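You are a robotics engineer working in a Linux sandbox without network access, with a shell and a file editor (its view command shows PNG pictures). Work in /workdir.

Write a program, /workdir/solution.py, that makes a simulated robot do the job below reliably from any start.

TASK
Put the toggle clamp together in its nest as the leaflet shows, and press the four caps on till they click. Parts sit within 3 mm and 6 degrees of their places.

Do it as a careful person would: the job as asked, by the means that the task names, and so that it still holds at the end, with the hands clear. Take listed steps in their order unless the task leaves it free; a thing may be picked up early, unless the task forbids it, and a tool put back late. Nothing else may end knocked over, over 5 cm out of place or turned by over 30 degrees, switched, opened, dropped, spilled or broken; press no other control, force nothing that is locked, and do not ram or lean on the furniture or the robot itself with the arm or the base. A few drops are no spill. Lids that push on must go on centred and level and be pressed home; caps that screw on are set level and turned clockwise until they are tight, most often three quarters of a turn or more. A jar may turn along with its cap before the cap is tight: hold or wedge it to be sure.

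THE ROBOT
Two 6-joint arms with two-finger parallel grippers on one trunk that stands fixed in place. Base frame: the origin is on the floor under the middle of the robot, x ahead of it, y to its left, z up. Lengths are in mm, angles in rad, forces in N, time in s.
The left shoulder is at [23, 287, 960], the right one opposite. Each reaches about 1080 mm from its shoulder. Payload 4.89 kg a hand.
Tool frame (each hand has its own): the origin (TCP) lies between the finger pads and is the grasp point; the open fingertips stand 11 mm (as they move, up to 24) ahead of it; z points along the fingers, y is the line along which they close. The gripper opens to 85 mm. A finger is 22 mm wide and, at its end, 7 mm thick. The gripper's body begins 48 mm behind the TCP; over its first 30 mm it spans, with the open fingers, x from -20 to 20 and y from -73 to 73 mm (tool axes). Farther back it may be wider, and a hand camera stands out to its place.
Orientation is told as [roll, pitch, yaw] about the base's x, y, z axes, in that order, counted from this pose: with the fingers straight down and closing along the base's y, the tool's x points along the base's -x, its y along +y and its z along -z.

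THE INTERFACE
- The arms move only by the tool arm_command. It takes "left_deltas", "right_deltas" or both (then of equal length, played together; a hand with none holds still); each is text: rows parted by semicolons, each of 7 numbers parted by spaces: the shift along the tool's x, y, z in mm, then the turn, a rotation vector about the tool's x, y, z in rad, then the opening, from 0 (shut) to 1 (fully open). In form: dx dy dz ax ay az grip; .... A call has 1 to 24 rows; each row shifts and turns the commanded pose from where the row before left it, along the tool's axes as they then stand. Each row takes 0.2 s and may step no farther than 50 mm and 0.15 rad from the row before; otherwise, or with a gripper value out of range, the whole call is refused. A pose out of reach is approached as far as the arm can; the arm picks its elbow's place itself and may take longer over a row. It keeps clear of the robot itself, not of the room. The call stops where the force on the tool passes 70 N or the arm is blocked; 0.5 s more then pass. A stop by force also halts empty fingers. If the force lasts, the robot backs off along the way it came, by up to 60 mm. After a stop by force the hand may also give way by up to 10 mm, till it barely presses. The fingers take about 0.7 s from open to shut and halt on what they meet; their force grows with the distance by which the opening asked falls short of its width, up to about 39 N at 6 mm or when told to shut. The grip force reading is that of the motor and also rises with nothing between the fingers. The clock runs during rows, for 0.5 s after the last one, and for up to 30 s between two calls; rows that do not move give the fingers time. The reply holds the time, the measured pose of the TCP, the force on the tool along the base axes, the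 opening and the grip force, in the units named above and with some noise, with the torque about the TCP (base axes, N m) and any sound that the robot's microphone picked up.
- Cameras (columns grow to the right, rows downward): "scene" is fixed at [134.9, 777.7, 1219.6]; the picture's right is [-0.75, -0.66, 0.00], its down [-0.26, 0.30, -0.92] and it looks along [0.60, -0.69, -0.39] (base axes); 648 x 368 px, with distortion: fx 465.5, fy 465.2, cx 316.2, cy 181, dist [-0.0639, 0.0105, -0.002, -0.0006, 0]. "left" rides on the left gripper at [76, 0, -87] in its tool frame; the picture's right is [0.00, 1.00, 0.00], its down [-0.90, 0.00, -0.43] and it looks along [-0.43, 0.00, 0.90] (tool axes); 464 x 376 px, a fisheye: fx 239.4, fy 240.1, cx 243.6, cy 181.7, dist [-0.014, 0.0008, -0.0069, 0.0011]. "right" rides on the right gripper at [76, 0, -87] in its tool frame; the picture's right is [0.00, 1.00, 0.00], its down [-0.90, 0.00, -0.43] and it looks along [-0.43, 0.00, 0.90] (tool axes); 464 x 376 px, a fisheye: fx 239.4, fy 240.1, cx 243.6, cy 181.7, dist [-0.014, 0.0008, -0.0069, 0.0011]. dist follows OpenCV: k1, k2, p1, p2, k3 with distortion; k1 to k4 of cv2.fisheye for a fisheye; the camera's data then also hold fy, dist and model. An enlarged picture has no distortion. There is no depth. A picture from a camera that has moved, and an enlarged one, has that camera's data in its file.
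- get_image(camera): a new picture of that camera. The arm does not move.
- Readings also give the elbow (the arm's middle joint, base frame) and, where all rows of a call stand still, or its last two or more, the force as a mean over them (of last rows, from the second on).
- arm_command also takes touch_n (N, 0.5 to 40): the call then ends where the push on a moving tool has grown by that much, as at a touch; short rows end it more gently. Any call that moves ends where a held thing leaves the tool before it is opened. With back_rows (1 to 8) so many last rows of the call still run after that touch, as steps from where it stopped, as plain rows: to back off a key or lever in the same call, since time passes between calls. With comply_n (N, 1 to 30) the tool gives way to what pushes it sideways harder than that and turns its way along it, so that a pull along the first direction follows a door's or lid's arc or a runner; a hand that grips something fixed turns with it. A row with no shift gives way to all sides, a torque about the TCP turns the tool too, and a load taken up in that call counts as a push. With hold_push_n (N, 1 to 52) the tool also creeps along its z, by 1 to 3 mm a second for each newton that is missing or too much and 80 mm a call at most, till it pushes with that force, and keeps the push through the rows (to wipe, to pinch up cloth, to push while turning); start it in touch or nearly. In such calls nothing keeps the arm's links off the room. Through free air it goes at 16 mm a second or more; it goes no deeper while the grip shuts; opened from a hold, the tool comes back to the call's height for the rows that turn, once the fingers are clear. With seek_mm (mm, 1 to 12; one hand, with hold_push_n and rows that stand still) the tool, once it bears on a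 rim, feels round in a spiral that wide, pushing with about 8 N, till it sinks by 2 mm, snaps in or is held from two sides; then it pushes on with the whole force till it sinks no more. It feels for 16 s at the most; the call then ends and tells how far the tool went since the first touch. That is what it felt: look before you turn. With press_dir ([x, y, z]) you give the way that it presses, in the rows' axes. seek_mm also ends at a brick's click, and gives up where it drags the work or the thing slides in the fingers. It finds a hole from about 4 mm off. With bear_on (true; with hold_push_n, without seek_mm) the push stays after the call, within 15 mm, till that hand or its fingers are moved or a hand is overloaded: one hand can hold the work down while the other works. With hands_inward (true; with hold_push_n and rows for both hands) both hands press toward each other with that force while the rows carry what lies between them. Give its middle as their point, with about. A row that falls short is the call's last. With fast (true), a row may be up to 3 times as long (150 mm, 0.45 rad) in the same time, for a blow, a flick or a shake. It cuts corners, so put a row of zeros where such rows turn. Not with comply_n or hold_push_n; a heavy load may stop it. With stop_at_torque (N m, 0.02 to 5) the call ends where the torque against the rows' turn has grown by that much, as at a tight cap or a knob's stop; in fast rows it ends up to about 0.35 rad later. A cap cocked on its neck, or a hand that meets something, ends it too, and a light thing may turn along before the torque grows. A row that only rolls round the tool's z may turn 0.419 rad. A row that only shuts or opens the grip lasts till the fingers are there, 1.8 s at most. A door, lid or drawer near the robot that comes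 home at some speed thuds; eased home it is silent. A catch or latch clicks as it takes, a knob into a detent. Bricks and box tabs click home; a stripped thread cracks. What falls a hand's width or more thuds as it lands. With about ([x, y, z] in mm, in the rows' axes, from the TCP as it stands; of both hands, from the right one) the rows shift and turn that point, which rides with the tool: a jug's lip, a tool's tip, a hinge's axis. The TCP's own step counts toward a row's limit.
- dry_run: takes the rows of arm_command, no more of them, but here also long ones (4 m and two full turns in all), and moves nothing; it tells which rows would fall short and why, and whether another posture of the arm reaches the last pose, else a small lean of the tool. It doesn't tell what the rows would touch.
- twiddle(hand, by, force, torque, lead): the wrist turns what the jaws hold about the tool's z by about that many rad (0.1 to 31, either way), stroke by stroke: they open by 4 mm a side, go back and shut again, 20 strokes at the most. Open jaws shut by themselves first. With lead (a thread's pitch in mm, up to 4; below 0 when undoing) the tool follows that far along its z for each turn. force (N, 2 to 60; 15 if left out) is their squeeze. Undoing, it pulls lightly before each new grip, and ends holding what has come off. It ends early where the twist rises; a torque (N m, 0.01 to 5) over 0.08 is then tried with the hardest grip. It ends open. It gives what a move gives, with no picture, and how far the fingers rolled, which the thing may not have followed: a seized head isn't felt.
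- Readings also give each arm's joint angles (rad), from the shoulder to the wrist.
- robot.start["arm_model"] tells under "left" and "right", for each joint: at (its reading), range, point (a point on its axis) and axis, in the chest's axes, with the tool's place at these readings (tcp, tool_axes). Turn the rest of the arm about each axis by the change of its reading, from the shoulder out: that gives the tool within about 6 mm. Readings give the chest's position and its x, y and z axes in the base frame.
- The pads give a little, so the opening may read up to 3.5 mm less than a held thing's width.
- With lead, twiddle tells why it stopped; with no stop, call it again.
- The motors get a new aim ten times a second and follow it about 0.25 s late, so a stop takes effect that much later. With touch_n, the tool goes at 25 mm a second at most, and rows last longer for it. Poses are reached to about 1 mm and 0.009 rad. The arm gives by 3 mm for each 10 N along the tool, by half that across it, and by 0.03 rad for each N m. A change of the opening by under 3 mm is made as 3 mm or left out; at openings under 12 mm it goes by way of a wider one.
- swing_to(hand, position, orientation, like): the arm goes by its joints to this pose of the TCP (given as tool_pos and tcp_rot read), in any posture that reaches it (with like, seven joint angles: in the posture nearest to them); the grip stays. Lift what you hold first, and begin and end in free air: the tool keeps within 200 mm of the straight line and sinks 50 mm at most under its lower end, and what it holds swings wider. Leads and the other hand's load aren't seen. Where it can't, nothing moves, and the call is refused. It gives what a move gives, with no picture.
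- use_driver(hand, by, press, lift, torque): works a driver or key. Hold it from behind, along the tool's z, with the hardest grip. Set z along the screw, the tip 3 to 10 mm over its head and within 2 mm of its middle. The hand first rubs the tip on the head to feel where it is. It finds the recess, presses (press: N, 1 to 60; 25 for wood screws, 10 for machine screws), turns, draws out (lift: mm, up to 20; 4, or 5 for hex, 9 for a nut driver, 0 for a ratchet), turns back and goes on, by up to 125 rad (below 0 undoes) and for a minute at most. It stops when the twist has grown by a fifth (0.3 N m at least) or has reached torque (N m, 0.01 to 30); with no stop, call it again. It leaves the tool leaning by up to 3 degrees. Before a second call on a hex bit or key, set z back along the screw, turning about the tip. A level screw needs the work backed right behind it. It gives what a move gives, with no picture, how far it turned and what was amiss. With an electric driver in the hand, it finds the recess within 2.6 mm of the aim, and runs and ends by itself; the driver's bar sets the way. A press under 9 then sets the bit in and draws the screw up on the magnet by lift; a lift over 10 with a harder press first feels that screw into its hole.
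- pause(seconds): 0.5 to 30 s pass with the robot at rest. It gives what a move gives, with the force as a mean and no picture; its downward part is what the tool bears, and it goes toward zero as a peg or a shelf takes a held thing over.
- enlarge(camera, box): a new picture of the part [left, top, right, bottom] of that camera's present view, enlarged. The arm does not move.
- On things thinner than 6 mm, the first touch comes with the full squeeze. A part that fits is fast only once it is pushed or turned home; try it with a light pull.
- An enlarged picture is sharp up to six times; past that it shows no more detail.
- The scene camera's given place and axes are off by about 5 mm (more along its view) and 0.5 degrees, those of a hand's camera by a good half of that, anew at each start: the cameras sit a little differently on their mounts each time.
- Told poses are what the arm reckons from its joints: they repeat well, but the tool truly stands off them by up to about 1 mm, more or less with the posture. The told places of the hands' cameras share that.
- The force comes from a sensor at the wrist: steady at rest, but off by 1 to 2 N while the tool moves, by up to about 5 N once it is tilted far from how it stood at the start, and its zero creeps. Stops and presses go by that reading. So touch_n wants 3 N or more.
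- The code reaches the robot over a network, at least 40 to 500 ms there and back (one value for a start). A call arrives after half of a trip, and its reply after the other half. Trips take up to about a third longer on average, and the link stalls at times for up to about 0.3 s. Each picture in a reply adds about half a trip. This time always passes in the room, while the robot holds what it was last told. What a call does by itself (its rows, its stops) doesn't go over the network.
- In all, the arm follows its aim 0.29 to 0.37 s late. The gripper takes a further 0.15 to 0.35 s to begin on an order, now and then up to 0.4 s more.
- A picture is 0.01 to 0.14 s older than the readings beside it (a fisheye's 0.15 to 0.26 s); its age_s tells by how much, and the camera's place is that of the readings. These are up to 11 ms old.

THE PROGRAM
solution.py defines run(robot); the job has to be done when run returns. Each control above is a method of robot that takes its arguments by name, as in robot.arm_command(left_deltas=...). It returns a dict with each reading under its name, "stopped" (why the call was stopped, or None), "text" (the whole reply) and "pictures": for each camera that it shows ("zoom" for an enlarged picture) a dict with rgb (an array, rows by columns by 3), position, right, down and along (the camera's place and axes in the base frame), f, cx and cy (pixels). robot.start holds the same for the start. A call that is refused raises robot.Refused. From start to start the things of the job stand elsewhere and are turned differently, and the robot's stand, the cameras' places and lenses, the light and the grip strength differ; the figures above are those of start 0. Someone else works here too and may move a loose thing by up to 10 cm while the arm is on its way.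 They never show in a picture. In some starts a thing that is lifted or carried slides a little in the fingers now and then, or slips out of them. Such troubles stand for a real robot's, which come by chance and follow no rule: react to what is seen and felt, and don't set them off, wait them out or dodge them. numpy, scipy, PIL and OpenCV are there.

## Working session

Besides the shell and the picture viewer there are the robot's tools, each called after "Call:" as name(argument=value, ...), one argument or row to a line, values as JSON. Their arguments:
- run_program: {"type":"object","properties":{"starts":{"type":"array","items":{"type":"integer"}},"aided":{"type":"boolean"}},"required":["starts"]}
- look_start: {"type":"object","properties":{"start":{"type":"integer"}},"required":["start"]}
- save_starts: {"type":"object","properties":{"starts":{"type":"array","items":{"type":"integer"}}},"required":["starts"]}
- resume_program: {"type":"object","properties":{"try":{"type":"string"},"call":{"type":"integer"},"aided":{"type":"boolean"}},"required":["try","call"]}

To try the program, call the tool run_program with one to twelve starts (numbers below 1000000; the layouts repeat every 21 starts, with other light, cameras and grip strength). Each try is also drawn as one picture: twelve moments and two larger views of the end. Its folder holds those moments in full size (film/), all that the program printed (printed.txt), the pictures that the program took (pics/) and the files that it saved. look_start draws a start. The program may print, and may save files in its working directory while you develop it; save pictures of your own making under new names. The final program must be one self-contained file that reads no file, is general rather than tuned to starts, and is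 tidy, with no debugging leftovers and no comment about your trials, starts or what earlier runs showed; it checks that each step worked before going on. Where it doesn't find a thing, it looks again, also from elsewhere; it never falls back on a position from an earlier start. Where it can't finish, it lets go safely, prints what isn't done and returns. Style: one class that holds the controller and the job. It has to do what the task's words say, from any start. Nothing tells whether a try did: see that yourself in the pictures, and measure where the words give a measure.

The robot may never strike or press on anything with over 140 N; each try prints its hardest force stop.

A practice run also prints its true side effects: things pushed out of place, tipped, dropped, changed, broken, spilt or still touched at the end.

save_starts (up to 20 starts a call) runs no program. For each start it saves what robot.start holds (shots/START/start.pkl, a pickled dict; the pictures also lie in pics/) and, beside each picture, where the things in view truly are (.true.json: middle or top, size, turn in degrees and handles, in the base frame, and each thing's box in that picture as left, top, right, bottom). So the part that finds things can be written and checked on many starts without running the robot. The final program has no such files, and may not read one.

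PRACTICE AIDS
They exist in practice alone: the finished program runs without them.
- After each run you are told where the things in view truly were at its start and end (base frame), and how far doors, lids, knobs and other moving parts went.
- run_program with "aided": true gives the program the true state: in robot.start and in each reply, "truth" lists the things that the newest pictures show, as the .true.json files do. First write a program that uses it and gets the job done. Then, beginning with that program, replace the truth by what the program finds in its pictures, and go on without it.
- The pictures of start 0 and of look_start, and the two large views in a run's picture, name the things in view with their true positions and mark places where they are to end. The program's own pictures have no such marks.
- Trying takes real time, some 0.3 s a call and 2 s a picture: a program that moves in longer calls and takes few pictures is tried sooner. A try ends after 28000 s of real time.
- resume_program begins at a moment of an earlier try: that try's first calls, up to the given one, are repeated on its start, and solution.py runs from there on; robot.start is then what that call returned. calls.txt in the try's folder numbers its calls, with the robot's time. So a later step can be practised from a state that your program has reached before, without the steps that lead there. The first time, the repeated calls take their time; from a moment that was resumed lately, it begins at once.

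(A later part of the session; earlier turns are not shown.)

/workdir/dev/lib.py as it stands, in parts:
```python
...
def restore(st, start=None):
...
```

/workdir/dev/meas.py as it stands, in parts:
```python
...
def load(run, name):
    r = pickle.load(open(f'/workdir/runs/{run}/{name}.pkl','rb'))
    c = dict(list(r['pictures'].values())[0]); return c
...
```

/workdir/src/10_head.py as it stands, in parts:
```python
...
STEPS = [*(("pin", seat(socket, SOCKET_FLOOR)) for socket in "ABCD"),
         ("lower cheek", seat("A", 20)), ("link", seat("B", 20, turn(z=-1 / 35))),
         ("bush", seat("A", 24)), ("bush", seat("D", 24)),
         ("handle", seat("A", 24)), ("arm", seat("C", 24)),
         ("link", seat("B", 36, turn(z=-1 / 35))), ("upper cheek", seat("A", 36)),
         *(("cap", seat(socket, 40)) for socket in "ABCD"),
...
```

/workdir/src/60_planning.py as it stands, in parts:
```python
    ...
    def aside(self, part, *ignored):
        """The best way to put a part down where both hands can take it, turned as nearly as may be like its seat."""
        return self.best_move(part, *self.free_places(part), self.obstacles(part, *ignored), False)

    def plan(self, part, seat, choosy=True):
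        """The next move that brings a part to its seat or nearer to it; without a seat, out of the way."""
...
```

Call:
run_program(
  starts=[21,22,23,24,25,27,28,35,36,37,38,39],
)

```text
start 21: the program ran to its end; ended at 1528 s after 556 calls; force stops 0; side effects: none; picture: runs/011_start21/film.png
truly, at the start (base frame, mm): pivot pin middle [855.0, -235.0, 766.0], turned -61.0 degrees; pivot pin middle [980.0, -284.0, 758.0], turned -113.0 degrees; pivot pin middle [818.0, -292.0, 766.0], turned -51.0 degrees; pivot pin middle [628.0, -10.0, 758.0], turned 136.0 degrees; lower base cheek middle [765.0, 451.0, 742.0], turned 77.0 degrees; toggle link middle [894.0, -340.0, 760.0], turned -91.0 degrees; bronze bush middle [612.0, -211.0, 746.0], turned 164.0 degrees; upper base cheek middle [915.0, 306.0, 773.0], turned -86.0 degrees; toggle link middle [893.0, -392.0, 760.0], turned -91.0 degrees; bronze bush middle [816.0, -354.0, 754.0], turned -177.0 degrees; clamp arm middle [685.0, 431.0, 746.0], turned 7.0 degrees; clamp handle middle [658.0, -457.0, 749.0], turned -110.0 degrees; clamp spindle middle [658.0, 247.0, 748.0], turned 17.0 degrees; push cap middle [693.0, -327.0, 746.0], turned 83.0 degrees; push cap middle [607.0, -55.0, 746.0], turned 178.0 degrees; push cap middle [629.0, -250.0, 746.0], turned -113.0 degrees
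truly, at the end (base frame, mm): pivot pin middle [821.0, 21.0, 779.0], turned -57.0 degrees; pivot pin middle [856.0, 20.0, 779.0], turned -30.0 degrees; pivot pin middle [788.0, 20.0, 779.0], turned 146.0 degrees; lower base cheek middle [819.0, -4.0, 762.0], turned -90.0 degrees; toggle link middle [838.0, 21.0, 770.0], turned -92.0 degrees; bronze bush middle [789.0, 20.0, 778.0], turned -173.0 degrees; upper base cheek middle [819.0, -5.0, 794.0], turned -90.0 degrees; toggle link middle [838.0, 21.0, 786.0], turned -92.0 degrees; bronze bush middle [854.0, -30.0, 778.0], turned -161.0 degrees; clamp arm middle [854.0, -46.0, 778.0], turned -90.0 degrees; clamp handle middle [805.0, 81.0, 778.0], turned -90.0 degrees; clamp spindle middle [825.0, -110.0, 778.0], turned -91.0 degrees; push cap middle [854.0, -30.0, 795.0], turned 94.0 degrees; push cap middle [788.0, 20.0, 795.0], turned -155.0 degrees; push cap middle [856.0, 20.0, 795.0], turned -83.0 degrees; push cap middle [821.0, 21.0, 795.0], turned -19.0 degrees
DONE 556 calls

start 22: the program did not end by itself; ended at 162 s after 57 calls; force stops 0; side effects: none; picture: runs/011_start22/film.png
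truly, at the start (base frame, mm): pivot pin middle [606.0, -95.0, 758.0], turned -101.0 degrees; pivot pin middle [627.0, -168.0, 758.0], turned 123.0 degrees; pivot pin middle [826.0, -80.0, 766.0], turned -98.0 degrees; pivot pin middle [843.0, -212.0, 766.0], turned 140.0 degrees; lower base cheek middle [909.0, 394.0, 757.0], turned 140.0 degrees; toggle link middle [881.0, -316.0, 760.0], turned -95.0 degrees; bronze bush middle [601.0, -52.0, 746.0], turned 27.0 degrees; upper base cheek middle [864.0, 254.0, 773.0], turned -97.0 degrees; toggle link middle [877.0, -368.0, 760.0], turned -95.0 degrees; bronze bush middle [826.0, -8.0, 754.0], turned -129.0 degrees; clamp arm middle [680.0, 119.0, 746.0], turned 94.0 degrees; clamp handle middle [689.0, -289.0, 749.0], turned -90.0 degrees; clamp spindle middle [705.0, 321.0, 748.0], turned -25.0 degrees; push cap middle [964.0, -32.0, 746.0], turned -5.0 degrees; push cap middle [699.0, -30.0, 746.0], turned -177.0 degrees; push cap middle [1003.0, -245.0, 746.0], turned -151.0 degrees
truly, at the end (base frame, mm): pivot pin middle [606.0, -95.0, 758.0], turned -101.0 degrees; pivot pin middle [627.0, -168.0, 758.0], turned 123.0 degrees; pivot pin middle [826.0, -80.0, 766.0], turned -98.0 degrees; pivot pin middle [843.0, -212.0, 766.0], turned 140.0 degrees; lower base cheek middle [909.0, 394.0, 757.0], turned 140.0 degrees; toggle link middle [881.0, -316.0, 760.0], turned -95.0 degrees; bronze bush middle [601.0, -52.0, 746.0], turned 27.0 degrees; upper base cheek middle [864.0, 254.0, 773.0], turned -97.0 degrees; toggle link middle [877.0, -368.0, 760.0], turned -95.0 degrees; bronze bush middle [826.0, -8.0, 754.0], turned -129.0 degrees; clamp arm middle [680.0, 119.0, 746.0], turned 94.0 degrees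; clamp handle middle [689.0, -289.0, 749.0], turned -90.0 degrees; clamp spindle middle [705.0, 321.0, 748.0], turned -25.0 degrees; push cap middle [964.0, -32.0, 746.0], turned -5.0 degrees; push cap middle [699.0, -30.0, 746.0], turned -177.0 degrees; push cap middle [1003.0, -245.0, 746.0], turned -151.0 degrees

start 23: the program ran to its end; ended at 1280 s after 443 calls; force stops 0; side effects: none; picture: runs/011_start23/film.png
truly, at the start (base frame, mm): pivot pin middle [932.0, -46.0, 758.0], turned -173.0 degrees; pivot pin middle [821.0, -440.0, 758.0], turned 91.0 degrees; pivot pin middle [660.0, -406.0, 758.0], turned -35.0 degrees; pivot pin middle [925.0, -103.0, 758.0], turned -76.0 degrees; lower base cheek middle [774.0, 300.0, 742.0], turned 4.0 degrees; toggle link middle [893.0, -328.0, 760.0], turned -90.0 degrees; bronze bush middle [743.0, -218.0, 747.0], turned 89.0 degrees; upper base cheek middle [890.0, 281.0, 773.0], turned -88.0 degrees; toggle link middle [893.0, -380.0, 760.0], turned -90.0 degrees; bronze bush middle [842.0, -170.0, 746.0], turned -70.0 degrees; clamp arm middle [610.0, 295.0, 746.0], turned 106.0 degrees; clamp handle middle [662.0, -19.0, 749.0], turned -158.0 degrees; clamp spindle middle [688.0, 359.0, 748.0], turned -6.0 degrees; push cap middle [659.0, -140.0, 746.0], turned 128.0 degrees; push cap middle [993.0, -283.0, 746.0], turned -101.0 degrees; push cap middle [701.0, -121.0, 746.0], turned 75.0 degrees
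truly, at the end (base frame, mm): pivot pin middle [854.0, -30.0, 779.0], turned 145.0 degrees; pivot pin middle [856.0, 20.0, 779.0], turned -11.0 degrees; pivot pin middle [821.0, 21.0, 779.0], turned -80.0 degrees; lower base cheek middle [819.0, -5.0, 762.0], turned -90.0 degrees; toggle link middle [839.0, 21.0, 770.0], turned -91.0 degrees; bronze bush middle [854.0, -30.0, 778.0], turned 20.0 degrees; upper base cheek middle [819.0, -5.0, 794.0], turned -90.0 degrees; toggle link middle [839.0, 20.0, 786.0], turned -91.0 degrees; bronze bush middle [788.0, 20.0, 778.0], turned -71.0 degrees; clamp arm middle [855.0, -46.0, 778.0], turned -90.0 degrees; clamp handle middle [805.0, 82.0, 778.0], turned -90.0 degrees; clamp spindle middle [825.0, -110.0, 778.0], turned -91.0 degrees; push cap middle [821.0, 21.0, 795.0], turned 143.0 degrees; push cap middle [854.0, -30.0, 795.0], turned -88.0 degrees; push cap middle [788.0, 20.0, 795.0], turned 105.0 degrees; push cap middle [856.0, 20.0, 795.0], turned -63.0 degrees
DONE 443 calls

start 24: the program did not end by itself; ended at 175 s after 57 calls; force stops 0; side effects: none; picture: runs/011_start24/film.png
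truly, at the start (base frame, mm): pivot pin middle [850.0, -187.0, 758.0], turned -163.0 degrees; pivot pin middle [849.0, -93.0, 766.0], turned 26.0 degrees; pivot pin middle [865.0, -270.0, 766.0], turned -156.0 degrees; pivot pin middle [611.0, -387.0, 758.0], turned 79.0 degrees; lower base cheek middle [811.0, 437.0, 756.0], turned 152.0 degrees; toggle link middle [891.0, -340.0, 760.0], turned -90.0 degrees; bronze bush middle [799.0, 7.0, 754.0], turned 92.0 degrees; upper base cheek middle [763.0, 309.0, 773.0], turned -93.0 degrees; toggle link middle [891.0, -392.0, 760.0], turned -90.0 degrees; bronze bush middle [716.0, -211.0, 746.0], turned 111.0 degrees; clamp arm middle [608.0, 239.0, 746.0], turned -71.0 degrees; clamp handle middle [644.0, 40.0, 749.0], turned -44.0 degrees; clamp spindle middle [677.0, 308.0, 748.0], turned 2.0 degrees; push cap middle [807.0, -76.0, 754.0], turned 140.0 degrees; push cap middle [656.0, -316.0, 746.0], turned -82.0 degrees; push cap middle [610.0, -444.0, 746.0], turned 172.0 degrees
truly, at the end (base frame, mm): pivot pin middle [849.0, -93.0, 766.0], turned 26.0 degrees; pivot pin middle [865.0, -270.0, 766.0], turned -156.0 degrees; pivot pin middle [611.0, -387.0, 758.0], turned 79.0 degrees; lower base cheek middle [811.0, 437.0, 756.0], turned 152.0 degrees; toggle link middle [891.0, -340.0, 760.0], turned -90.0 degrees; bronze bush middle [799.0, 7.0, 754.0], turned 92.0 degrees; upper base cheek middle [763.0, 309.0, 773.0], turned -93.0 degrees; toggle link middle [891.0, -392.0, 760.0], turned -90.0 degrees; bronze bush middle [716.0, -211.0, 746.0], turned 111.0 degrees; clamp arm middle [608.0, 239.0, 746.0], turned -71.0 degrees; clamp handle middle [644.0, 40.0, 749.0], turned -44.0 degrees; clamp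 spindle middle [677.0, 308.0, 748.0], turned 2.0 degrees; push cap middle [807.0, -76.0, 754.0], turned 140.0 degrees; push cap middle [656.0, -316.0, 746.0], turned -82.0 degrees; push cap middle [610.0, -444.0, 746.0], turned 172.0 degrees; plate rest middle [765.0, 368.0, 752.0], turned -93.0 degrees

start 25: the program did not end by itself; ended at 154 s after 57 calls; force stops 0; side effects: none; picture: runs/011_start25/film.png
truly, at the start (base frame, mm): pivot pin middle [854.0, -64.0, 766.0], turned -157.0 degrees; pivot pin middle [732.0, -61.0, 758.0], turned -157.0 degrees; pivot pin middle [1046.0, -437.0, 758.0], turned -10.0 degrees; pivot pin middle [864.0, -373.0, 766.0], turned 12.0 degrees; lower base cheek middle [827.0, 490.0, 758.0], turned 83.0 degrees; toggle link middle [943.0, -328.0, 760.0], turned -90.0 degrees; bronze bush middle [883.0, 43.0, 754.0], turned -12.0 degrees; upper base cheek middle [916.0, 328.0, 773.0], turned -79.0 degrees; toggle link middle [943.0, -380.0, 760.0], turned -90.0 degrees; bronze bush middle [742.0, -117.0, 746.0], turned -82.0 degrees; clamp arm middle [742.0, 91.0, 746.0], turned 76.0 degrees; clamp handle middle [752.0, -323.0, 749.0], turned -94.0 degrees; clamp spindle middle [782.0, 246.0, 748.0], turned 17.0 degrees; push cap middle [962.0, -18.0, 746.0], turned 87.0 degrees; push cap middle [976.0, -449.0, 746.0], turned 27.0 degrees; push cap middle [713.0, -167.0, 746.0], turned 56.0 degrees
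truly, at the end (base frame, mm): pivot pin middle [854.0, -64.0, 766.0], turned -157.0 degrees; pivot pin middle [732.0, -61.0, 758.0], turned -157.0 degrees; pivot pin middle [1046.0, -437.0, 758.0], turned -10.0 degrees; pivot pin middle [864.0, -373.0, 766.0], turned 12.0 degrees; lower base cheek middle [827.0, 490.0, 758.0], turned 83.0 degrees; toggle link middle [943.0, -328.0, 760.0], turned -90.0 degrees; bronze bush middle [883.0, 43.0, 754.0], turned -12.0 degrees; upper base cheek middle [916.0, 328.0, 773.0], turned -79.0 degrees; toggle link middle [943.0, -380.0, 760.0], turned -90.0 degrees; bronze bush middle [742.0, -117.0, 746.0], turned -82.0 degrees; clamp arm middle [742.0, 91.0, 746.0], turned 76.0 degrees; clamp handle middle [752.0, -323.0, 749.0], turned -94.0 degrees; clamp spindle middle [782.0, 246.0, 748.0], turned 17.0 degrees; push cap middle [962.0, -18.0, 746.0], turned 87.0 degrees; push cap middle [976.0, -449.0, 746.0], turned 27.0 degrees; push cap middle [713.0, -167.0, 746.0], turned 56.0 degrees

start 27: the program ran to its end; ended at 2062 s after 673 calls; force stops 0; side effects: none; picture: runs/011_start27/film.png
truly, at the start (base frame, mm): pivot pin middle [684.0, -123.0, 758.0], turned -92.0 degrees; pivot pin middle [820.0, -174.0, 766.0], turned 57.0 degrees; pivot pin middle [604.0, -344.0, 758.0], turned -2.0 degrees; pivot pin middle [977.0, -560.0, 758.0], turned 40.0 degrees; lower base cheek middle [969.0, 325.0, 743.0], turned -147.0 degrees; toggle link middle [893.0, -428.0, 760.0], turned -90.0 degrees; bronze bush middle [979.0, -97.0, 746.0], turned 19.0 degrees; upper base cheek middle [897.0, 193.0, 773.0], turned -81.0 degrees; toggle link middle [893.0, -480.0, 760.0], turned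 -90.0 degrees; bronze bush middle [926.0, -195.0, 746.0], turned 47.0 degrees; clamp arm middle [757.0, 199.0, 746.0], turned 116.0 degrees; clamp handle middle [692.0, -366.0, 749.0], turned -76.0 degrees; clamp spindle middle [659.0, 167.0, 748.0], turned -17.0 degrees; push cap middle [671.0, -200.0, 746.0], turned 82.0 degrees; push cap middle [604.0, -124.0, 746.0], turned -140.0 degrees; push cap middle [884.0, -536.0, 746.0], turned -4.0 degrees
truly, at the end (base frame, mm): pivot pin middle [821.0, -79.0, 779.0], turned -103.0 degrees; pivot pin middle [856.0, -80.0, 779.0], turned 10.0 degrees; pivot pin middle [854.0, -130.0, 779.0], turned 107.0 degrees; lower base cheek middle [819.0, -105.0, 762.0], turned -90.0 degrees; toggle link middle [839.0, -79.0, 770.0], turned -92.0 degrees; upper base cheek middle [819.0, -105.0, 794.0], turned -90.0 degrees; toggle link middle [838.0, -80.0, 786.0], turned -91.0 degrees; clamp arm middle [854.0, -146.0, 778.0], turned -90.0 degrees; clamp handle middle [805.0, -18.0, 778.0], turned -90.0 degrees; clamp spindle middle [826.0, -210.0, 778.0], turned -90.0 degrees; push cap middle [788.0, -80.0, 795.0], turned 68.0 degrees; push cap middle [821.0, -79.0, 795.0], turned -142.0 degrees; push cap middle [854.0, -130.0, 795.0], turned 52.0 degrees; push cap middle [856.0, -80.0, 795.0], turned 60.0 degrees; small parts board middle [838.0, -410.0, 749.0], turned -90.0 degrees; leaflet middle [1109.0, -148.0, 873.0], turned -91.0 degrees
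DONE 673 calls

start 28: the program did not end by itself; ended at 181 s after 56 calls; force stops 0; side effects: none; picture: runs/011_start28/film.png
truly, at the start (base frame, mm): pivot pin middle [677.0, -220.0, 758.0], turned 47.0 degrees; pivot pin middle [603.0, -28.0, 758.0], turned -28.0 degrees; pivot pin middle [708.0, -136.0, 758.0], turned 172.0 degrees; pivot pin middle [878.0, -323.0, 766.0], turned -165.0 degrees; lower base cheek middle [881.0, 404.0, 759.0], turned 129.0 degrees; toggle link middle [899.0, -360.0, 760.0], turned -87.0 degrees; bronze bush middle [806.0, -12.0, 754.0], turned 76.0 degrees; upper base cheek middle [893.0, 260.0, 773.0], turned -81.0 degrees; toggle link middle [902.0, -412.0, 760.0], turned -87.0 degrees; bronze bush middle [684.0, -1.0, 746.0], turned 125.0 degrees; clamp arm middle [751.0, 255.0, 746.0], turned 90.0 degrees; clamp handle middle [665.0, -391.0, 749.0], turned 83.0 degrees; clamp spindle middle [676.0, 149.0, 748.0], turned 24.0 degrees; push cap middle [1001.0, -411.0, 746.0], turned 122.0 degrees; push cap middle [670.0, -36.0, 746.0], turned -165.0 degrees; push cap middle [947.0, -127.0, 746.0], turned 180.0 degrees
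truly, at the end (base frame, mm): pivot pin middle [677.0, -220.0, 758.0], turned 47.0 degrees; pivot pin middle [603.0, -28.0, 758.0], turned -28.0 degrees; pivot pin middle [708.0, -136.0, 758.0], turned 172.0 degrees; pivot pin middle [878.0, -323.0, 766.0], turned -165.0 degrees; lower base cheek middle [881.0, 404.0, 759.0], turned 129.0 degrees; toggle link middle [899.0, -360.0, 760.0], turned -87.0 degrees; bronze bush middle [806.0, -12.0, 754.0], turned 76.0 degrees; upper base cheek middle [893.0, 260.0, 773.0], turned -81.0 degrees; toggle link middle [902.0, -412.0, 760.0], turned -87.0 degrees; bronze bush middle [684.0, -1.0, 746.0], turned 125.0 degrees; clamp arm middle [751.0, 255.0, 746.0], turned 90.0 degrees; clamp handle middle [665.0, -391.0, 749.0], turned 83.0 degrees; clamp spindle middle [676.0, 149.0, 748.0], turned 24.0 degrees; push cap middle [1001.0, -411.0, 746.0], turned 122.0 degrees; push cap middle [670.0, -36.0, 746.0], turned -165.0 degrees; push cap middle [947.0, -127.0, 746.0], turned 180.0 degrees

start 35: the program did not end by itself; ended at 165 s after 58 calls; force stops 0; side effects: none; picture: runs/011_start35/film.png
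truly, at the start (base frame, mm): pivot pin middle [931.0, -261.0, 758.0], turned -95.0 degrees; pivot pin middle [719.0, -463.0, 745.0], turned 118.0 degrees; pivot pin middle [758.0, -530.0, 758.0], turned 102.0 degrees; pivot pin middle [651.0, -309.0, 758.0], turned -139.0 degrees; lower base cheek middle [939.0, 345.0, 745.0], turned 45.0 degrees; toggle link middle [887.0, -420.0, 760.0], turned -88.0 degrees; upper base cheek middle [896.0, 177.0, 773.0], turned -92.0 degrees; toggle link middle [888.0, -472.0, 760.0], turned -88.0 degrees; bronze bush middle [687.0, -465.0, 746.0], turned 67.0 degrees; clamp arm middle [812.0, 217.0, 746.0], turned -88.0 degrees; clamp handle middle [652.0, -367.0, 749.0], turned 177.0 degrees; clamp spindle middle [643.0, 214.0, 748.0], turned 18.0 degrees; push cap middle [618.0, -56.0, 746.0], turned 140.0 degrees; push cap middle [917.0, -157.0, 746.0], turned 68.0 degrees; push cap middle [911.0, -550.0, 746.0], turned 48.0 degrees; small parts board middle [831.0, -404.0, 749.0], turned -88.0 degrees
truly, at the end (base frame, mm): pivot pin middle [931.0, -261.0, 758.0], turned -95.0 degrees; pivot pin middle [719.0, -463.0, 745.0], turned 118.0 degrees; pivot pin middle [758.0, -530.0, 758.0], turned 102.0 degrees; pivot pin middle [651.0, -309.0, 758.0], turned -139.0 degrees; lower base cheek middle [939.0, 345.0, 745.0], turned 45.0 degrees; toggle link middle [887.0, -420.0, 760.0], turned -88.0 degrees; bronze bush middle [835.0, -178.0, 754.0], turned 26.0 degrees; upper base cheek middle [896.0, 177.0, 773.0], turned -92.0 degrees; toggle link middle [888.0, -472.0, 760.0], turned -88.0 degrees; bronze bush middle [687.0, -465.0, 746.0], turned 67.0 degrees; clamp arm middle [812.0, 217.0, 746.0], turned -88.0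 degrees; clamp handle middle [652.0, -367.0, 749.0], turned 177.0 degrees; clamp spindle middle [643.0, 214.0, 748.0], turned 18.0 degrees; push cap middle [618.0, -56.0, 746.0], turned 140.0 degrees; push cap middle [917.0, -157.0, 746.0], turned 68.0 degrees; push cap middle [1035.0, -399.0, 746.0], turned 5.0 degrees

start 36: the program did not end by itself; ended at 155 s after 57 calls; force stops 0; side effects: none; picture: runs/011_start36/film.png
truly, at the start (base frame, mm): pivot pin middle [689.0, -192.0, 758.0], turned -172.0 degrees; pivot pin middle [884.0, -182.0, 745.0], turned -179.0 degrees; pivot pin middle [869.0, -45.0, 766.0], turned 83.0 degrees; pivot pin middle [821.0, -359.0, 766.0], turned -66.0 degrees; lower base cheek middle [970.0, 463.0, 745.0], turned -86.0 degrees; toggle link middle [893.0, -328.0, 760.0], turned -90.0 degrees; bronze bush middle [851.0, 49.0, 754.0], turned -115.0 degrees; upper base cheek middle [895.0, 298.0, 773.0], turned -90.0 degrees; toggle link middle [893.0, -380.0, 760.0], turned -90.0 degrees; bronze bush middle [851.0, 3.0, 754.0], turned -26.0 degrees; clamp arm middle [760.0, 271.0, 746.0], turned -102.0 degrees; clamp handle middle [683.0, -396.0, 749.0], turned 107.0 degrees; clamp spindle middle [629.0, 304.0, 748.0], turned 14.0 degrees; push cap middle [624.0, 46.0, 746.0], turned -5.0 degrees; push cap middle [690.0, -57.0, 746.0], turned -169.0 degrees; push cap middle [795.0, -442.0, 746.0], turned -9.0 degrees
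truly, at the end (base frame, mm): pivot pin middle [689.0, -192.0, 758.0], turned -172.0 degrees; pivot pin middle [884.0, -182.0, 745.0], turned -179.0 degrees; pivot pin middle [869.0, -45.0, 766.0], turned 83.0 degrees; pivot pin middle [821.0, -359.0, 766.0], turned -66.0 degrees; lower base cheek middle [970.0, 463.0, 745.0], turned -86.0 degrees; toggle link middle [893.0, -328.0, 760.0], turned -90.0 degrees; bronze bush middle [851.0, 49.0, 754.0], turned -115.0 degrees; upper base cheek middle [895.0, 298.0, 773.0], turned -90.0 degrees; toggle link middle [893.0, -380.0, 760.0], turned -90.0 degrees; bronze bush middle [851.0, 3.0, 754.0], turned -26.0 degrees; clamp arm middle [760.0, 271.0, 746.0], turned -102.0 degrees; clamp handle middle [683.0, -396.0, 749.0], turned 107.0 degrees; clamp spindle middle [629.0, 304.0, 748.0], turned 14.0 degrees; push cap middle [624.0, 46.0, 746.0], turned -5.0 degrees; push cap middle [690.0, -57.0, 746.0], turned -169.0 degrees; push cap middle [795.0, -442.0, 746.0], turned -9.0 degrees

start 37: the program ran to its end; ended at 2124 s after 748 calls; force stops 1, the hardest at 70 N; side effects: none; picture: runs/011_start37/film.png
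truly, at the start (base frame, mm): pivot pin middle [970.0, -474.0, 758.0], turned -38.0 degrees; pivot pin middle [656.0, -104.0, 758.0], turned -10.0 degrees; pivot pin middle [665.0, -309.0, 758.0], turned 161.0 degrees; pivot pin middle [677.0, -374.0, 758.0], turned -32.0 degrees; lower base cheek middle [919.0, 363.0, 758.0], turned 80.0 degrees; toggle link middle [895.0, -383.0, 760.0], turned -92.0 degrees; bronze bush middle [745.0, -466.0, 747.0], turned 122.0 degrees; upper base cheek middle [890.0, 218.0, 773.0], turned -94.0 degrees; toggle link middle [894.0, -435.0, 760.0], turned -92.0 degrees; bronze bush middle [805.0, -478.0, 747.0], turned 0.0 degrees; clamp arm middle [686.0, 408.0, 746.0], turned 112.0 degrees; clamp handle middle [687.0, 13.0, 749.0], turned -104.0 degrees; clamp spindle middle [632.0, 167.0, 748.0], turned -26.0 degrees; push cap middle [821.0, 49.0, 754.0], turned 39.0 degrees; push cap middle [630.0, -483.0, 746.0], turned 151.0 degrees; push cap middle [808.0, -150.0, 754.0], turned -15.0 degrees
truly, at the end (base frame, mm): pivot pin middle [854.0, -80.0, 779.0], turned 11.0 degrees; pivot pin middle [788.0, -30.0, 779.0], turned -12.0 degrees; pivot pin middle [821.0, -29.0, 779.0], turned 173.0 degrees; pivot pin middle [855.0, -30.0, 779.0], turned 11.0 degrees; lower base cheek middle [819.0, -55.0, 762.0], turned -91.0 degrees; toggle link middle [838.0, -30.0, 770.0], turned -91.0 degrees; bronze bush middle [788.0, -30.0, 778.0], turned 28.0 degrees; upper base cheek middle [819.0, -55.0, 794.0], turned -90.0 degrees; toggle link middle [838.0, -30.0, 786.0], turned -90.0 degrees; bronze bush middle [854.0, -80.0, 778.0], turned -93.0 degrees; clamp arm middle [855.0, -96.0, 778.0], turned -89.0 degrees; clamp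 handle middle [806.0, 31.0, 778.0], turned -91.0 degrees; clamp spindle middle [827.0, -160.0, 778.0], turned -90.0 degrees; push cap middle [855.0, -30.0, 795.0], turned 74.0 degrees; push cap middle [854.0, -80.0, 795.0], turned 178.0 degrees; push cap middle [821.0, -29.0, 795.0], turned -12.0 degrees
DONE 748 calls

start 38: the program did not end by itself; ended at 116 s after 41 calls; force stops 0; side effects: none; picture: runs/011_start38/film.png
truly, at the start (base frame, mm): pivot pin middle [509.0, -554.0, 758.0], turned -31.0 degrees; pivot pin middle [737.0, -688.0, 758.0], turned 24.0 degrees; pivot pin middle [719.0, -645.0, 758.0], turned -22.0 degrees; pivot pin middle [641.0, -565.0, 766.0], turned -138.0 degrees; lower base cheek middle [801.0, -521.0, 751.0], turned -18.0 degrees; toggle link middle [499.0, -833.0, 760.0], turned -141.0 degrees; bronze bush middle [669.0, -588.0, 754.0], turned 167.0 degrees; upper base cheek middle [957.0, -363.0, 773.0], turned -131.0 degrees; toggle link middle [459.0, -866.0, 760.0], turned -141.0 degrees; bronze bush middle [596.0, -614.0, 754.0], turned 116.0 degrees; clamp arm middle [916.0, -236.0, 746.0], turned -128.0 degrees; clamp handle middle [341.0, -603.0, 749.0], turned -126.0 degrees; clamp spindle middle [792.0, -207.0, 748.0], turned -35.0 degrees; push cap middle [759.0, -659.0, 746.0], turned 13.0 degrees; push cap middle [468.0, -510.0, 746.0], turned 174.0 degrees; push cap middle [534.0, -458.0, 746.0], turned 180.0 degrees
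truly, at the end (base frame, mm): pivot pin middle [509.0, -554.0, 758.0], turned -31.0 degrees; pivot pin middle [737.0, -688.0, 758.0], turned 24.0 degrees; pivot pin middle [719.0, -645.0, 758.0], turned -22.0 degrees; pivot pin middle [641.0, -565.0, 766.0], turned -138.0 degrees; lower base cheek middle [801.0, -521.0, 751.0], turned -18.0 degrees; toggle link middle [499.0, -833.0, 760.0], turned -141.0 degrees; bronze bush middle [669.0, -588.0, 754.0], turned 167.0 degrees; upper base cheek middle [957.0, -363.0, 773.0], turned -131.0 degrees; toggle link middle [459.0, -866.0, 760.0], turned -141.0 degrees; bronze bush middle [596.0, -614.0, 754.0], turned 116.0 degrees; clamp arm middle [916.0, -236.0, 746.0], turned -128.0 degrees; clamp handle middle [341.0, -603.0, 749.0], turned -126.0 degrees; clamp spindle middle [792.0, -207.0, 748.0], turned -35.0 degrees; push cap middle [759.0, -659.0, 746.0], turned 13.0 degrees; push cap middle [468.0, -510.0, 746.0], turned 174.0 degrees; push cap middle [534.0, -458.0, 746.0], turned 180.0 degrees

start 39: the program ran to its end; ended at 1922 s after 658 calls; force stops 0; side effects: none; picture: runs/011_start39/film.png
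truly, at the start (base frame, mm): pivot pin middle [614.0, -405.0, 758.0], turned -151.0 degrees; pivot pin middle [881.0, -179.0, 758.0], turned 137.0 degrees; pivot pin middle [838.0, 76.0, 766.0], turned 110.0 degrees; pivot pin middle [948.0, -105.0, 758.0], turned 96.0 degrees; lower base cheek middle [816.0, 492.0, 758.0], turned -161.0 degrees; toggle link middle [913.0, -367.0, 760.0], turned -98.0 degrees; bronze bush middle [686.0, -158.0, 746.0], turned -67.0 degrees; upper base cheek middle [867.0, 315.0, 773.0], turned -83.0 degrees; toggle link middle [905.0, -418.0, 760.0], turned -98.0 degrees; bronze bush middle [713.0, -219.0, 746.0], turned -86.0 degrees; clamp arm middle [656.0, 115.0, 746.0], turned -155.0 degrees; clamp handle middle [662.0, -331.0, 749.0], turned -165.0 degrees; clamp spindle middle [642.0, 335.0, 748.0], turned 8.0 degrees; push cap middle [644.0, -151.0, 746.0], turned 1.0 degrees; push cap middle [696.0, 20.0, 746.0], turned -175.0 degrees; push cap middle [917.0, -296.0, 754.0], turned -103.0 degrees
truly, at the end (base frame, mm): pivot pin middle [854.0, -30.0, 779.0], turned -124.0 degrees; pivot pin middle [855.0, 20.0, 779.0], turned 146.0 degrees; pivot pin middle [788.0, 20.0, 779.0], turned 105.0 degrees; pivot pin middle [821.0, 21.0, 779.0], turned 87.0 degrees; lower base cheek middle [819.0, -4.0, 763.0], turned -90.0 degrees; toggle link middle [838.0, 21.0, 770.0], turned -91.0 degrees; bronze bush middle [788.0, 20.0, 778.0], turned -50.0 degrees; upper base cheek middle [818.0, -6.0, 797.0], turned -89.0 degrees; toggle link middle [838.0, 20.0, 786.0], turned -91.0 degrees; bronze bush middle [854.0, -30.0, 778.0], turned -72.0 degrees; clamp arm middle [854.0, -47.0, 778.0], turned -90.0 degrees; clamp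 handle middle [805.0, 81.0, 778.0], turned -90.0 degrees; clamp spindle middle [642.0, 335.0, 748.0], turned 8.0 degrees; push cap middle [644.0, -151.0, 746.0], turned 1.0 degrees; push cap middle [696.0, 20.0, 746.0], turned -175.0 degrees; push cap middle [918.0, -297.0, 754.0], turned -103.0 degrees
ne 1628, in outer
    r = inner(self, *a, **k)
  File "solution.py", line 1569, in fit_part
    raise RuntimeError(f"the {name} could not be fitted")
RuntimeError: the upper cheek could not be fitted
```

```bash
cd /workdir; for s in 22 38; do ls runs/011_start$s | tr '\n' ' '; echo; cat runs/011_start$s/printed.txt; tail -2 runs/011_start$s/calls.txt | cut -c1-200; tail -2 runs/011_start$s/log.txt | cut -c1-200; done; free -m; dmesg 2>/dev/null | tail -5; cat /sys/fs/cgroup/memory.max /sys/fs/cgroup/memory.events /sys/fs/cgroup/memory.peak 2>/dev/null; grep -h stock runs/011_start*/log.txt | cut -c1-20
```

```text
calls.txt film film.png log.txt pics printed.txt s0057.pkl solution.py v0003.pkl v0005.pkl v0007.pkl v0009.pkl v0011.pkl v0013.pkl v0016.pkl v0018.pkl v0020.pkl v0022.pkl v0025.pkl v0027.pkl v0029.pkl v0031.pkl v0033.pkl v0035.pkl v0037.pkl v0039.pkl v0042.pkl v0044.pkl v0046.pkl v0048.pkl 
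56 159.3 s arm_command
57 162.3 s arm_command
[57 102] stock [('rest', -294, 83, 4), ('board', 314, 40, 1), ('arm', -100, -108, -2), ('lower cheek', -234, 75, 11), ('lower cheek', -374, 121, 7), ('spindle', -302, -84, 0), ('link', 341, 92, 10), (
[57 102] STEP pin [ 0.  0. 13.]
calls.txt film film.png log.txt pics printed.txt s0037.pkl solution.py v0003.pkl v0005.pkl v0007.pkl v0009.pkl v0011.pkl v0013.pkl v0015.pkl v0017.pkl v0019.pkl v0021.pkl v0023.pkl v0025.pkl v0027.pkl v0029.pkl v0031.pkl v0033.pkl v0039.pkl v0041.pkl 
40 115.4 s arm_command
41 115.5 s enlarge
[37 71] stock [('rest', -359, 91, 4), ('board', 334, 50, 1), ('upper cheek', -299, 96, 25), ('arm', -361, -23, -2), ('lower cheek', -77, 97, 3), ('link', 357, 103, 12), ('spindle', -293, -130, 0), ('l
[37 71] STEP pin [ 0.  0. 13.]
               total        used        free      shared  buff/cache   available
Mem:            3987         403        2870          13         951        3583
Swap:              0           0           0
[57 81] stock [('res
[57 102] stock [('re
[57 87] stock [('res
[57 97] stock [('res
[57 87] stock [('boa
[58 92] stock [('res
[56 82] stock [('res
[58 91] stock [('res
[57 96] stock [('res
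[57 81] stock [('res
[37 71] stock [('res
[57 89] stock [('res
```

```bash
cd /workdir && export OMP_NUM_THREADS=1 OPENBLAS_NUM_THREADS=1; for s in 21 23 27 37 39; do tail -1 runs/011_start$s/log.txt | cut -c1-60; grep -h felt runs/011_start$s/log.txt | tr '\n' ' '; echo; done; cat > /tmp/t.py <<'E'
import resource
rss=lambda: resource.getrusage(0).ru_maxrss//1024
exec(open('/workdir/dev/lib.py').read()); print('import',rss())
c=restore(pickle.load(open('/workdir/runs/011_start22/s0057.pkl','rb'))); print('restore',rss())
for name in ('pin','bush','cap','link','spindle','handle','arm','lower cheek'):
    t=time.process_time(); h=c.holds[name]; t1=time.process_time()-t
    p=[t for t in c.things if t.name==name][0]; seat=[s for n,s in STEPS if n==name][0]
    t=time.process_time(); m=c.plan(p,seat); t2=time.process_time()-t; r=rss()
    t=time.process_time(); m2=c.aside(p)
    print(name,[len(x.tools) for x in h],'holds %.1f plan %.1f aside %.1f'%(t1,t2,time.process_time()-t),r,rss())
E
python /tmp/t.py
```

```text
[556 296] seated spindle [-0.4  0.4  0.2] [ 0.2 -0.  -0.8] 0
[52 80] felt right 747.24 -> 747.75 [57 81] felt left 747.77 -> 747.65 
[443 206] seated spindle [-0.5 -0.2  0.4] [ 0.1 -0.  -1.1] 0
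[52 86] felt right 747.44 -> 747.85 [57 87] felt left 747.21 -> 747.45 
[673 445] seated spindle [ 0.  -0.2  0.4] [0.3 0.  0.2] 0.85
[53 91] felt right 746.67 -> 747.55 [58 92] felt left 748.54 -> 748.15 
[748 483] seated spindle [-0.5  1.6  0.6] [-0.2 -0.   0.2] 0
[52 80] felt right 747.78 -> 747.05 [57 81] felt left 747.76 -> 747.45 

[52 89] felt right 747.59 -> 747.95 [57 89] felt left 746.63 -> 746.85 
import 93
restore 183
pin [1567] holds 0.3 plan 0.6 aside 1.1 280 386
bush [3152] holds 0.3 plan 2.9 aside 14.0 736 2071
cap [3152] holds 0.3 plan 1.3 aside 7.4 2071 2071
link [2736] holds 0.2 plan 0.2 aside 1.8 2071 2071
spindle [1185] holds 0.8 plan 0.1 aside 0.5 2071 2071
handle [1452] holds 0.5 plan 0.1 aside 2.1 2071 2071
arm [2736, 2736] holds 1.5 plan 0.2 aside 6.5 2071 2071
lower cheek [1936] holds 0.7 plan 0.1 aside 3.9 2071 2071
```

```bash
cd /workdir && for s in 21 23 27 37 39; do echo "== $s"; W=190 dev/lg 011_start$s | grep -E "FAILED|UNCLEAR|NOT SEATED|NO CLICK|LOST|LOOK FOR|STOCK|set down|seek|passed|blocked|heard: [^s]|tilts \[([3-9][0-9]|[0-9]+, [3-9][0-9])" | sed -E "s/REPLY \{[^}]*\} \|//; s/stopped in row//; s/the commanded pose.*//"; done
```

```text
== 21
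227 set down handle [76. -123. 1.] off [0.6 0.4 0.1]
242  the right tool went since the first touch: [-0.1, 1.6, -11.6] /  4 (right hand): it sank and bears again, or is held from two side
263  the left tool went since the first touch: [-2.4, 1.3, -11.6] /  4 (left hand): it sank and bears again, or is held from two sides;
315 NOT SEATED upper cheek [0.6 -1.4 2.3] [8.9 8.1 -0.3] 0.8
340 NOT SEATED upper cheek [1.9 -0.7 3.] [9.3 10.2 0.4] 0.83
365 NOT SEATED upper cheek [0.5 -1. 2.7] [8.7 8.4 -0.4] 0.8
390 NOT SEATED upper cheek [1.1 -1.3 2.8] [8.5 9.6 -0.] 0.85
415 NOT SEATED upper cheek [1.1 -1.4 2.7] [9. 8.8 -0.] 0.86
475 set down cap [45. -103. -1.] off [0.6 -0.6 -0.5]
477 MOVE cap right final cost 3.4 fall 3 from [46. -102. -1.] tilts [53, 38]
== 23
91  the right tool went since the first touch: [1.2, 0.0, -6.9] /  4 (right hand): it sank and bears again, or is held from two sides; 
193 MOVE bush right final cost 4.4 fall 6 from [240. -46. -1.] tilts [30, 60]
212 STOCK - [('handle', 39, -125, 3)] + [('handle', 109, -129, 1)]
231  the left tool went since the first touch: [-2.3, -0.5, -11.4] /  4 (left hand): it sank and bears again, or is held from two sides
253  the right tool went since the first touch: [0.7, -0.9, -11.4] /  4 (right hand): it sank and bears again, or is held from two side
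276 set down link [400. 106. 13.] off [1.5 -0.4 3.1]
322 NOT SEATED upper cheek [0.1 -0.8 0.7] [2.8 2.9 -0.1] 0.89
== 27
74  the right tool went since the first touch: [2.0, 0.0, -6.9] /  4 (right hand): it sank and bears again, or is held from two sides; 
111  the right tool went since the first touch: [-2.5, -1.4, 0.0] /  4 (right hand): it sank and bears again, or is held from two sides
131  the right tool went since the first touch: [2.0, -1.1, -6.9] /  4 (right hand): it sank and bears again, or is held from two sides
140 STOCK - [('lower cheek', -406, 181, -10)] + [('lower cheek', -406, 179, -5), ('bush', -420, 51, 3)]
153 set down lower cheek [-37. -120. -6.] off [0. 0.3 0.1]
245  the right tool went since the first touch: [0.0, -1.2, -11.6] /  4 (right hand): it sank and bears again, or is held from two side
256 STOCK - [('arm', -278, -33, -2), ('spindle', -247, -132, 0)] + [('arm', -279, -28, -2), ('spindle', -248, -127, -1)]
270  the right tool went since the first touch: [-1.9, 0.2, -11.4] /  4 (right hand): it sank and bears again, or is held from two side
321 NOT SEATED upper cheek [0.4 -1.1 2.5] [7. 6.8 -0.3] 0.75
346 NOT SEATED upper cheek [0.9 -1.6 3.] [7.3 8. -0.] 0.84
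371 NOT SEATED upper cheek [0.7 -1.5 2.8] [7.4 7.7 -0.1] 0.83
396 NOT SEATED upper cheek [1.6 -0.5 2.9] [7.3 8.2 -0.1] 0.86
421 NOT SEATED upper cheek [0.9 -1.4 3.2] [7.1 8.3 0.1] 0.87
446 NOT SEATED upper cheek [1.7 -0.5 2.9] [7.5 8.3 0.1] 0.87
471 NOT SEATED upper cheek [1.4 -0.5 3.1] [7.7 8.6 -0.1] 0.86
496 NOT SEATED upper cheek [1.3 -1.2 3.2] [7.6 8.3 0.1] 0.84
521 NOT SEATED upper cheek [1.7 -0.9 3.3] [7.7 8.6 0.1] 0.86
546 NOT SEATED upper cheek [1.4 -0.4 2.2] [5.5 6.3 -0.1] 0.86
663  the right tool went since the first touch: [0.0, 0.3, -4.9] /  4 (right hand): it sank and bears again, or is held from two sides;
663 INSERT FAILED [-0.5 0.1 6.6] [-0.5, -0.1, 0.8]
== 37
63 PINPOINT FAILED [-0. -0. 0.1] [-0. 0. 0.] 0.58 z 0.3
63 REACH FAILED [0.1 -0.9 9.3]
64 PICK FAILED 22.0
66 STOCK - [('cap', -79, 33, 7)] + []
68 STOCK - [] + [('cap', -26, -13, 6)]
82 set down cap [-59. -149. -1.] off [-0. 0.1 0.4]
97 set down cap [137. -149. -1.] off [0.9 0.7 0.1]
131  the right tool went since the first touch: [0.0, 0.0, -5.7] /  4 (right hand): it sank and bears again, or is held from two sides;
168  the right tool went since the first touch: [1.3, 0.6, -6.9] /  4 (right hand): it sank and bears again, or is held from two sides;
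185 PICK FAILED 47.6
189 STOCK - [('lower cheek', -392, 134, 9)] + [('lower cheek', -404, 139, 9)]
197 PICK FAILED 47.6
201 STOCK - [('lower cheek', -404, 139, 8)] + [('lower cheek', -378, 139, 9)]
213 PICK FAILED 47.6
217 STOCK - [('lower cheek', -379, 139, 9)] + [('lower cheek', -345, 139, 9)]
227  stops so far: 1, the hardest at 70 N /  1 (left hand): the force on the tool passed its limit at 70 N (the readings are from after the stop); 
229 PICK FAILED 47.2
233 STOCK - [('lower cheek', -345, 139, 9)] + [('lower cheek', -322, 140, 9)]
249 set down lower cheek [-282. -50. -6.] off [-0.5 -0.5 0.3]
292 MOVE bush right final cost 4.8 fall 6 from [436. -41. -1.] tilts [45, 45]
310 MOVE bush right final cost 4.6 fall 6 from [448. 18. -1.] tilts [52, 38]
342  the left tool went since the first touch: [1.3, 1.6, -11.6] / stops so far: 1, the hardest at 70 N /  4 (left hand): it sank and b
363  the left tool went since the first touch: [-1.7, 1.1, -11.6] / stops so far: 1, the hardest at 70 N /  4 (left hand): it sank and 
416 NOT SEATED upper cheek [1. -1. 2.7] [8.7 9.5 0.1] 0.88
441 NOT SEATED upper cheek [1.2 -0.7 2.5] [8.6 9.5 0.4] 0.88
466 NOT SEATED upper cheek [0.7 -0.7 2.6] [8.2 9.2 0.2] 0.85
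491 NOT SEATED upper cheek [1.3 -0.7 2.5] [9.1 10.1 0.1] 0.87
516 NOT SEATED upper cheek [1.6 -0.9 1.7] [9.6 9.9 0.6] 0.77
541 NOT SEATED upper cheek [1.5 -0.8 2.8] [8.6 9.1 0.4] 0.89
566 NOT SEATED upper cheek [1. -0.9 2.4] [8.4 9.1 0.3] 0.88
591 NOT SEATED upper cheek [1.1 -1. 2.7] [8.7 9.7 0.1] 0.89
708  the right tool went since the first touch: [-0.1, 0.0, -5.3] / stops so far: 1, the hardest at 70 N /  4 (right hand): it sank and
708 INSERT FAILED [-1.1 -0.4 5.3] [-0.9, 0.1, 1.5]
715  the right tool went since the first touch: [1.9, -0.7, -4.6] / stops so far: 1, the hardest at 70 N /  4 (right hand): it sank and
715 INSERT FAILED [1.1 2.7 7.8] [-1.0, 2.4, -0.2]
722 set down spindle [-196. -156. 2.] off [-0. 0.2 1.3]
737  the right tool went since the first touch: [-0.3, 0.4, -5.1] / stops so far: 1, the hardest at 70 N /  4 (right hand): it sank and
737 INSERT FAILED [-1.1 -0.1 3.9] [-1.1, 0.0, 0.3]
744  the right tool went since the first touch: [1.9, 0.4, -10.4] / stops so far: 1, the hardest at 70 N
== 39
72  the left tool went since the first touch: [1.0, 0.1, -6.9] /  4 (left hand): it sank and bears again, or is held from two sides; th
110  the right tool went since the first touch: [0.7, 0.9, -6.8] /  4 (right hand): it sank and bears again, or is held from two sides;
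116 STOCK - [('pin', 241, -74, 11)] + [('bush', 240, -75, -2)]
142 PINPOINT FAILED [-0.7 0.4 3.1] [0.8 -3.8 0.5] 0.87 z 10.4
142 REACH FAILED [0.8 1. 8.9]
143 PICK FAILED 40.7
237  the right tool went since the first touch: [1.0, 1.2, -11.6] /  4 (right hand): it sank and bears again, or is held from two sides
257  the right tool went since the first touch: [0.0, 0.1, -11.7] /  4 (right hand): it sank and bears again, or is held from two sides
308 NOT SEATED upper cheek [1.4 -0.3 2.7] [7.6 8.8 0.1] 0.91
333 NOT SEATED upper cheek [1.5 -0.5 2.9] [8.2 9.1 0.] 0.9
358 NOT SEATED upper cheek [1. -1. 2.8] [7.4 8.6 -0.] 0.87
383 NOT SEATED upper cheek [1.2 -0.8 2.9] [8.5 9.5 0.1] 0.89
408 NOT SEATED upper cheek [0.8 -1.5 2.6] [8.1 7.9 -0.2] 0.82
433 NOT SEATED upper cheek [1.1 -0.8 2.7] [7.7 8.7 0.] 0.89
458 NOT SEATED upper cheek [1.1 -0.9 3.1] [8.3 9.1 -0.1] 0.88
483 NOT SEATED upper cheek [1.7 -0.8 3.2] [8. 8.8 0.1] 0.86
508 NOT SEATED upper cheek [1.8 -1.2 3.1] [8.1 8.8 0.1] 0.87
533 NOT SEATED upper cheek [1.1 -1. 3.] [8.1 8.9 -0.2] 0.92
558 NOT SEATED upper cheek [0.9 -1.2 2.5] [7.2 7.7 -0.1] 0.86
583 NOT SEATED upper cheek [0.6 -0.7 1.9] [5.5 6.4 -0.1] 0.85
608 NOT SEATED upper cheek [1. -0.7 2.6] [7.8 8.9 0.1] 0.88
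633 NOT SEATED upper cheek [1.3 -0.9 3.3] [8.1 8.8 0.] 0.86
658 NOT SEATED upper cheek [1.1 -0.8 3.2] [8.2 8.9 -0.1] 0.87
```

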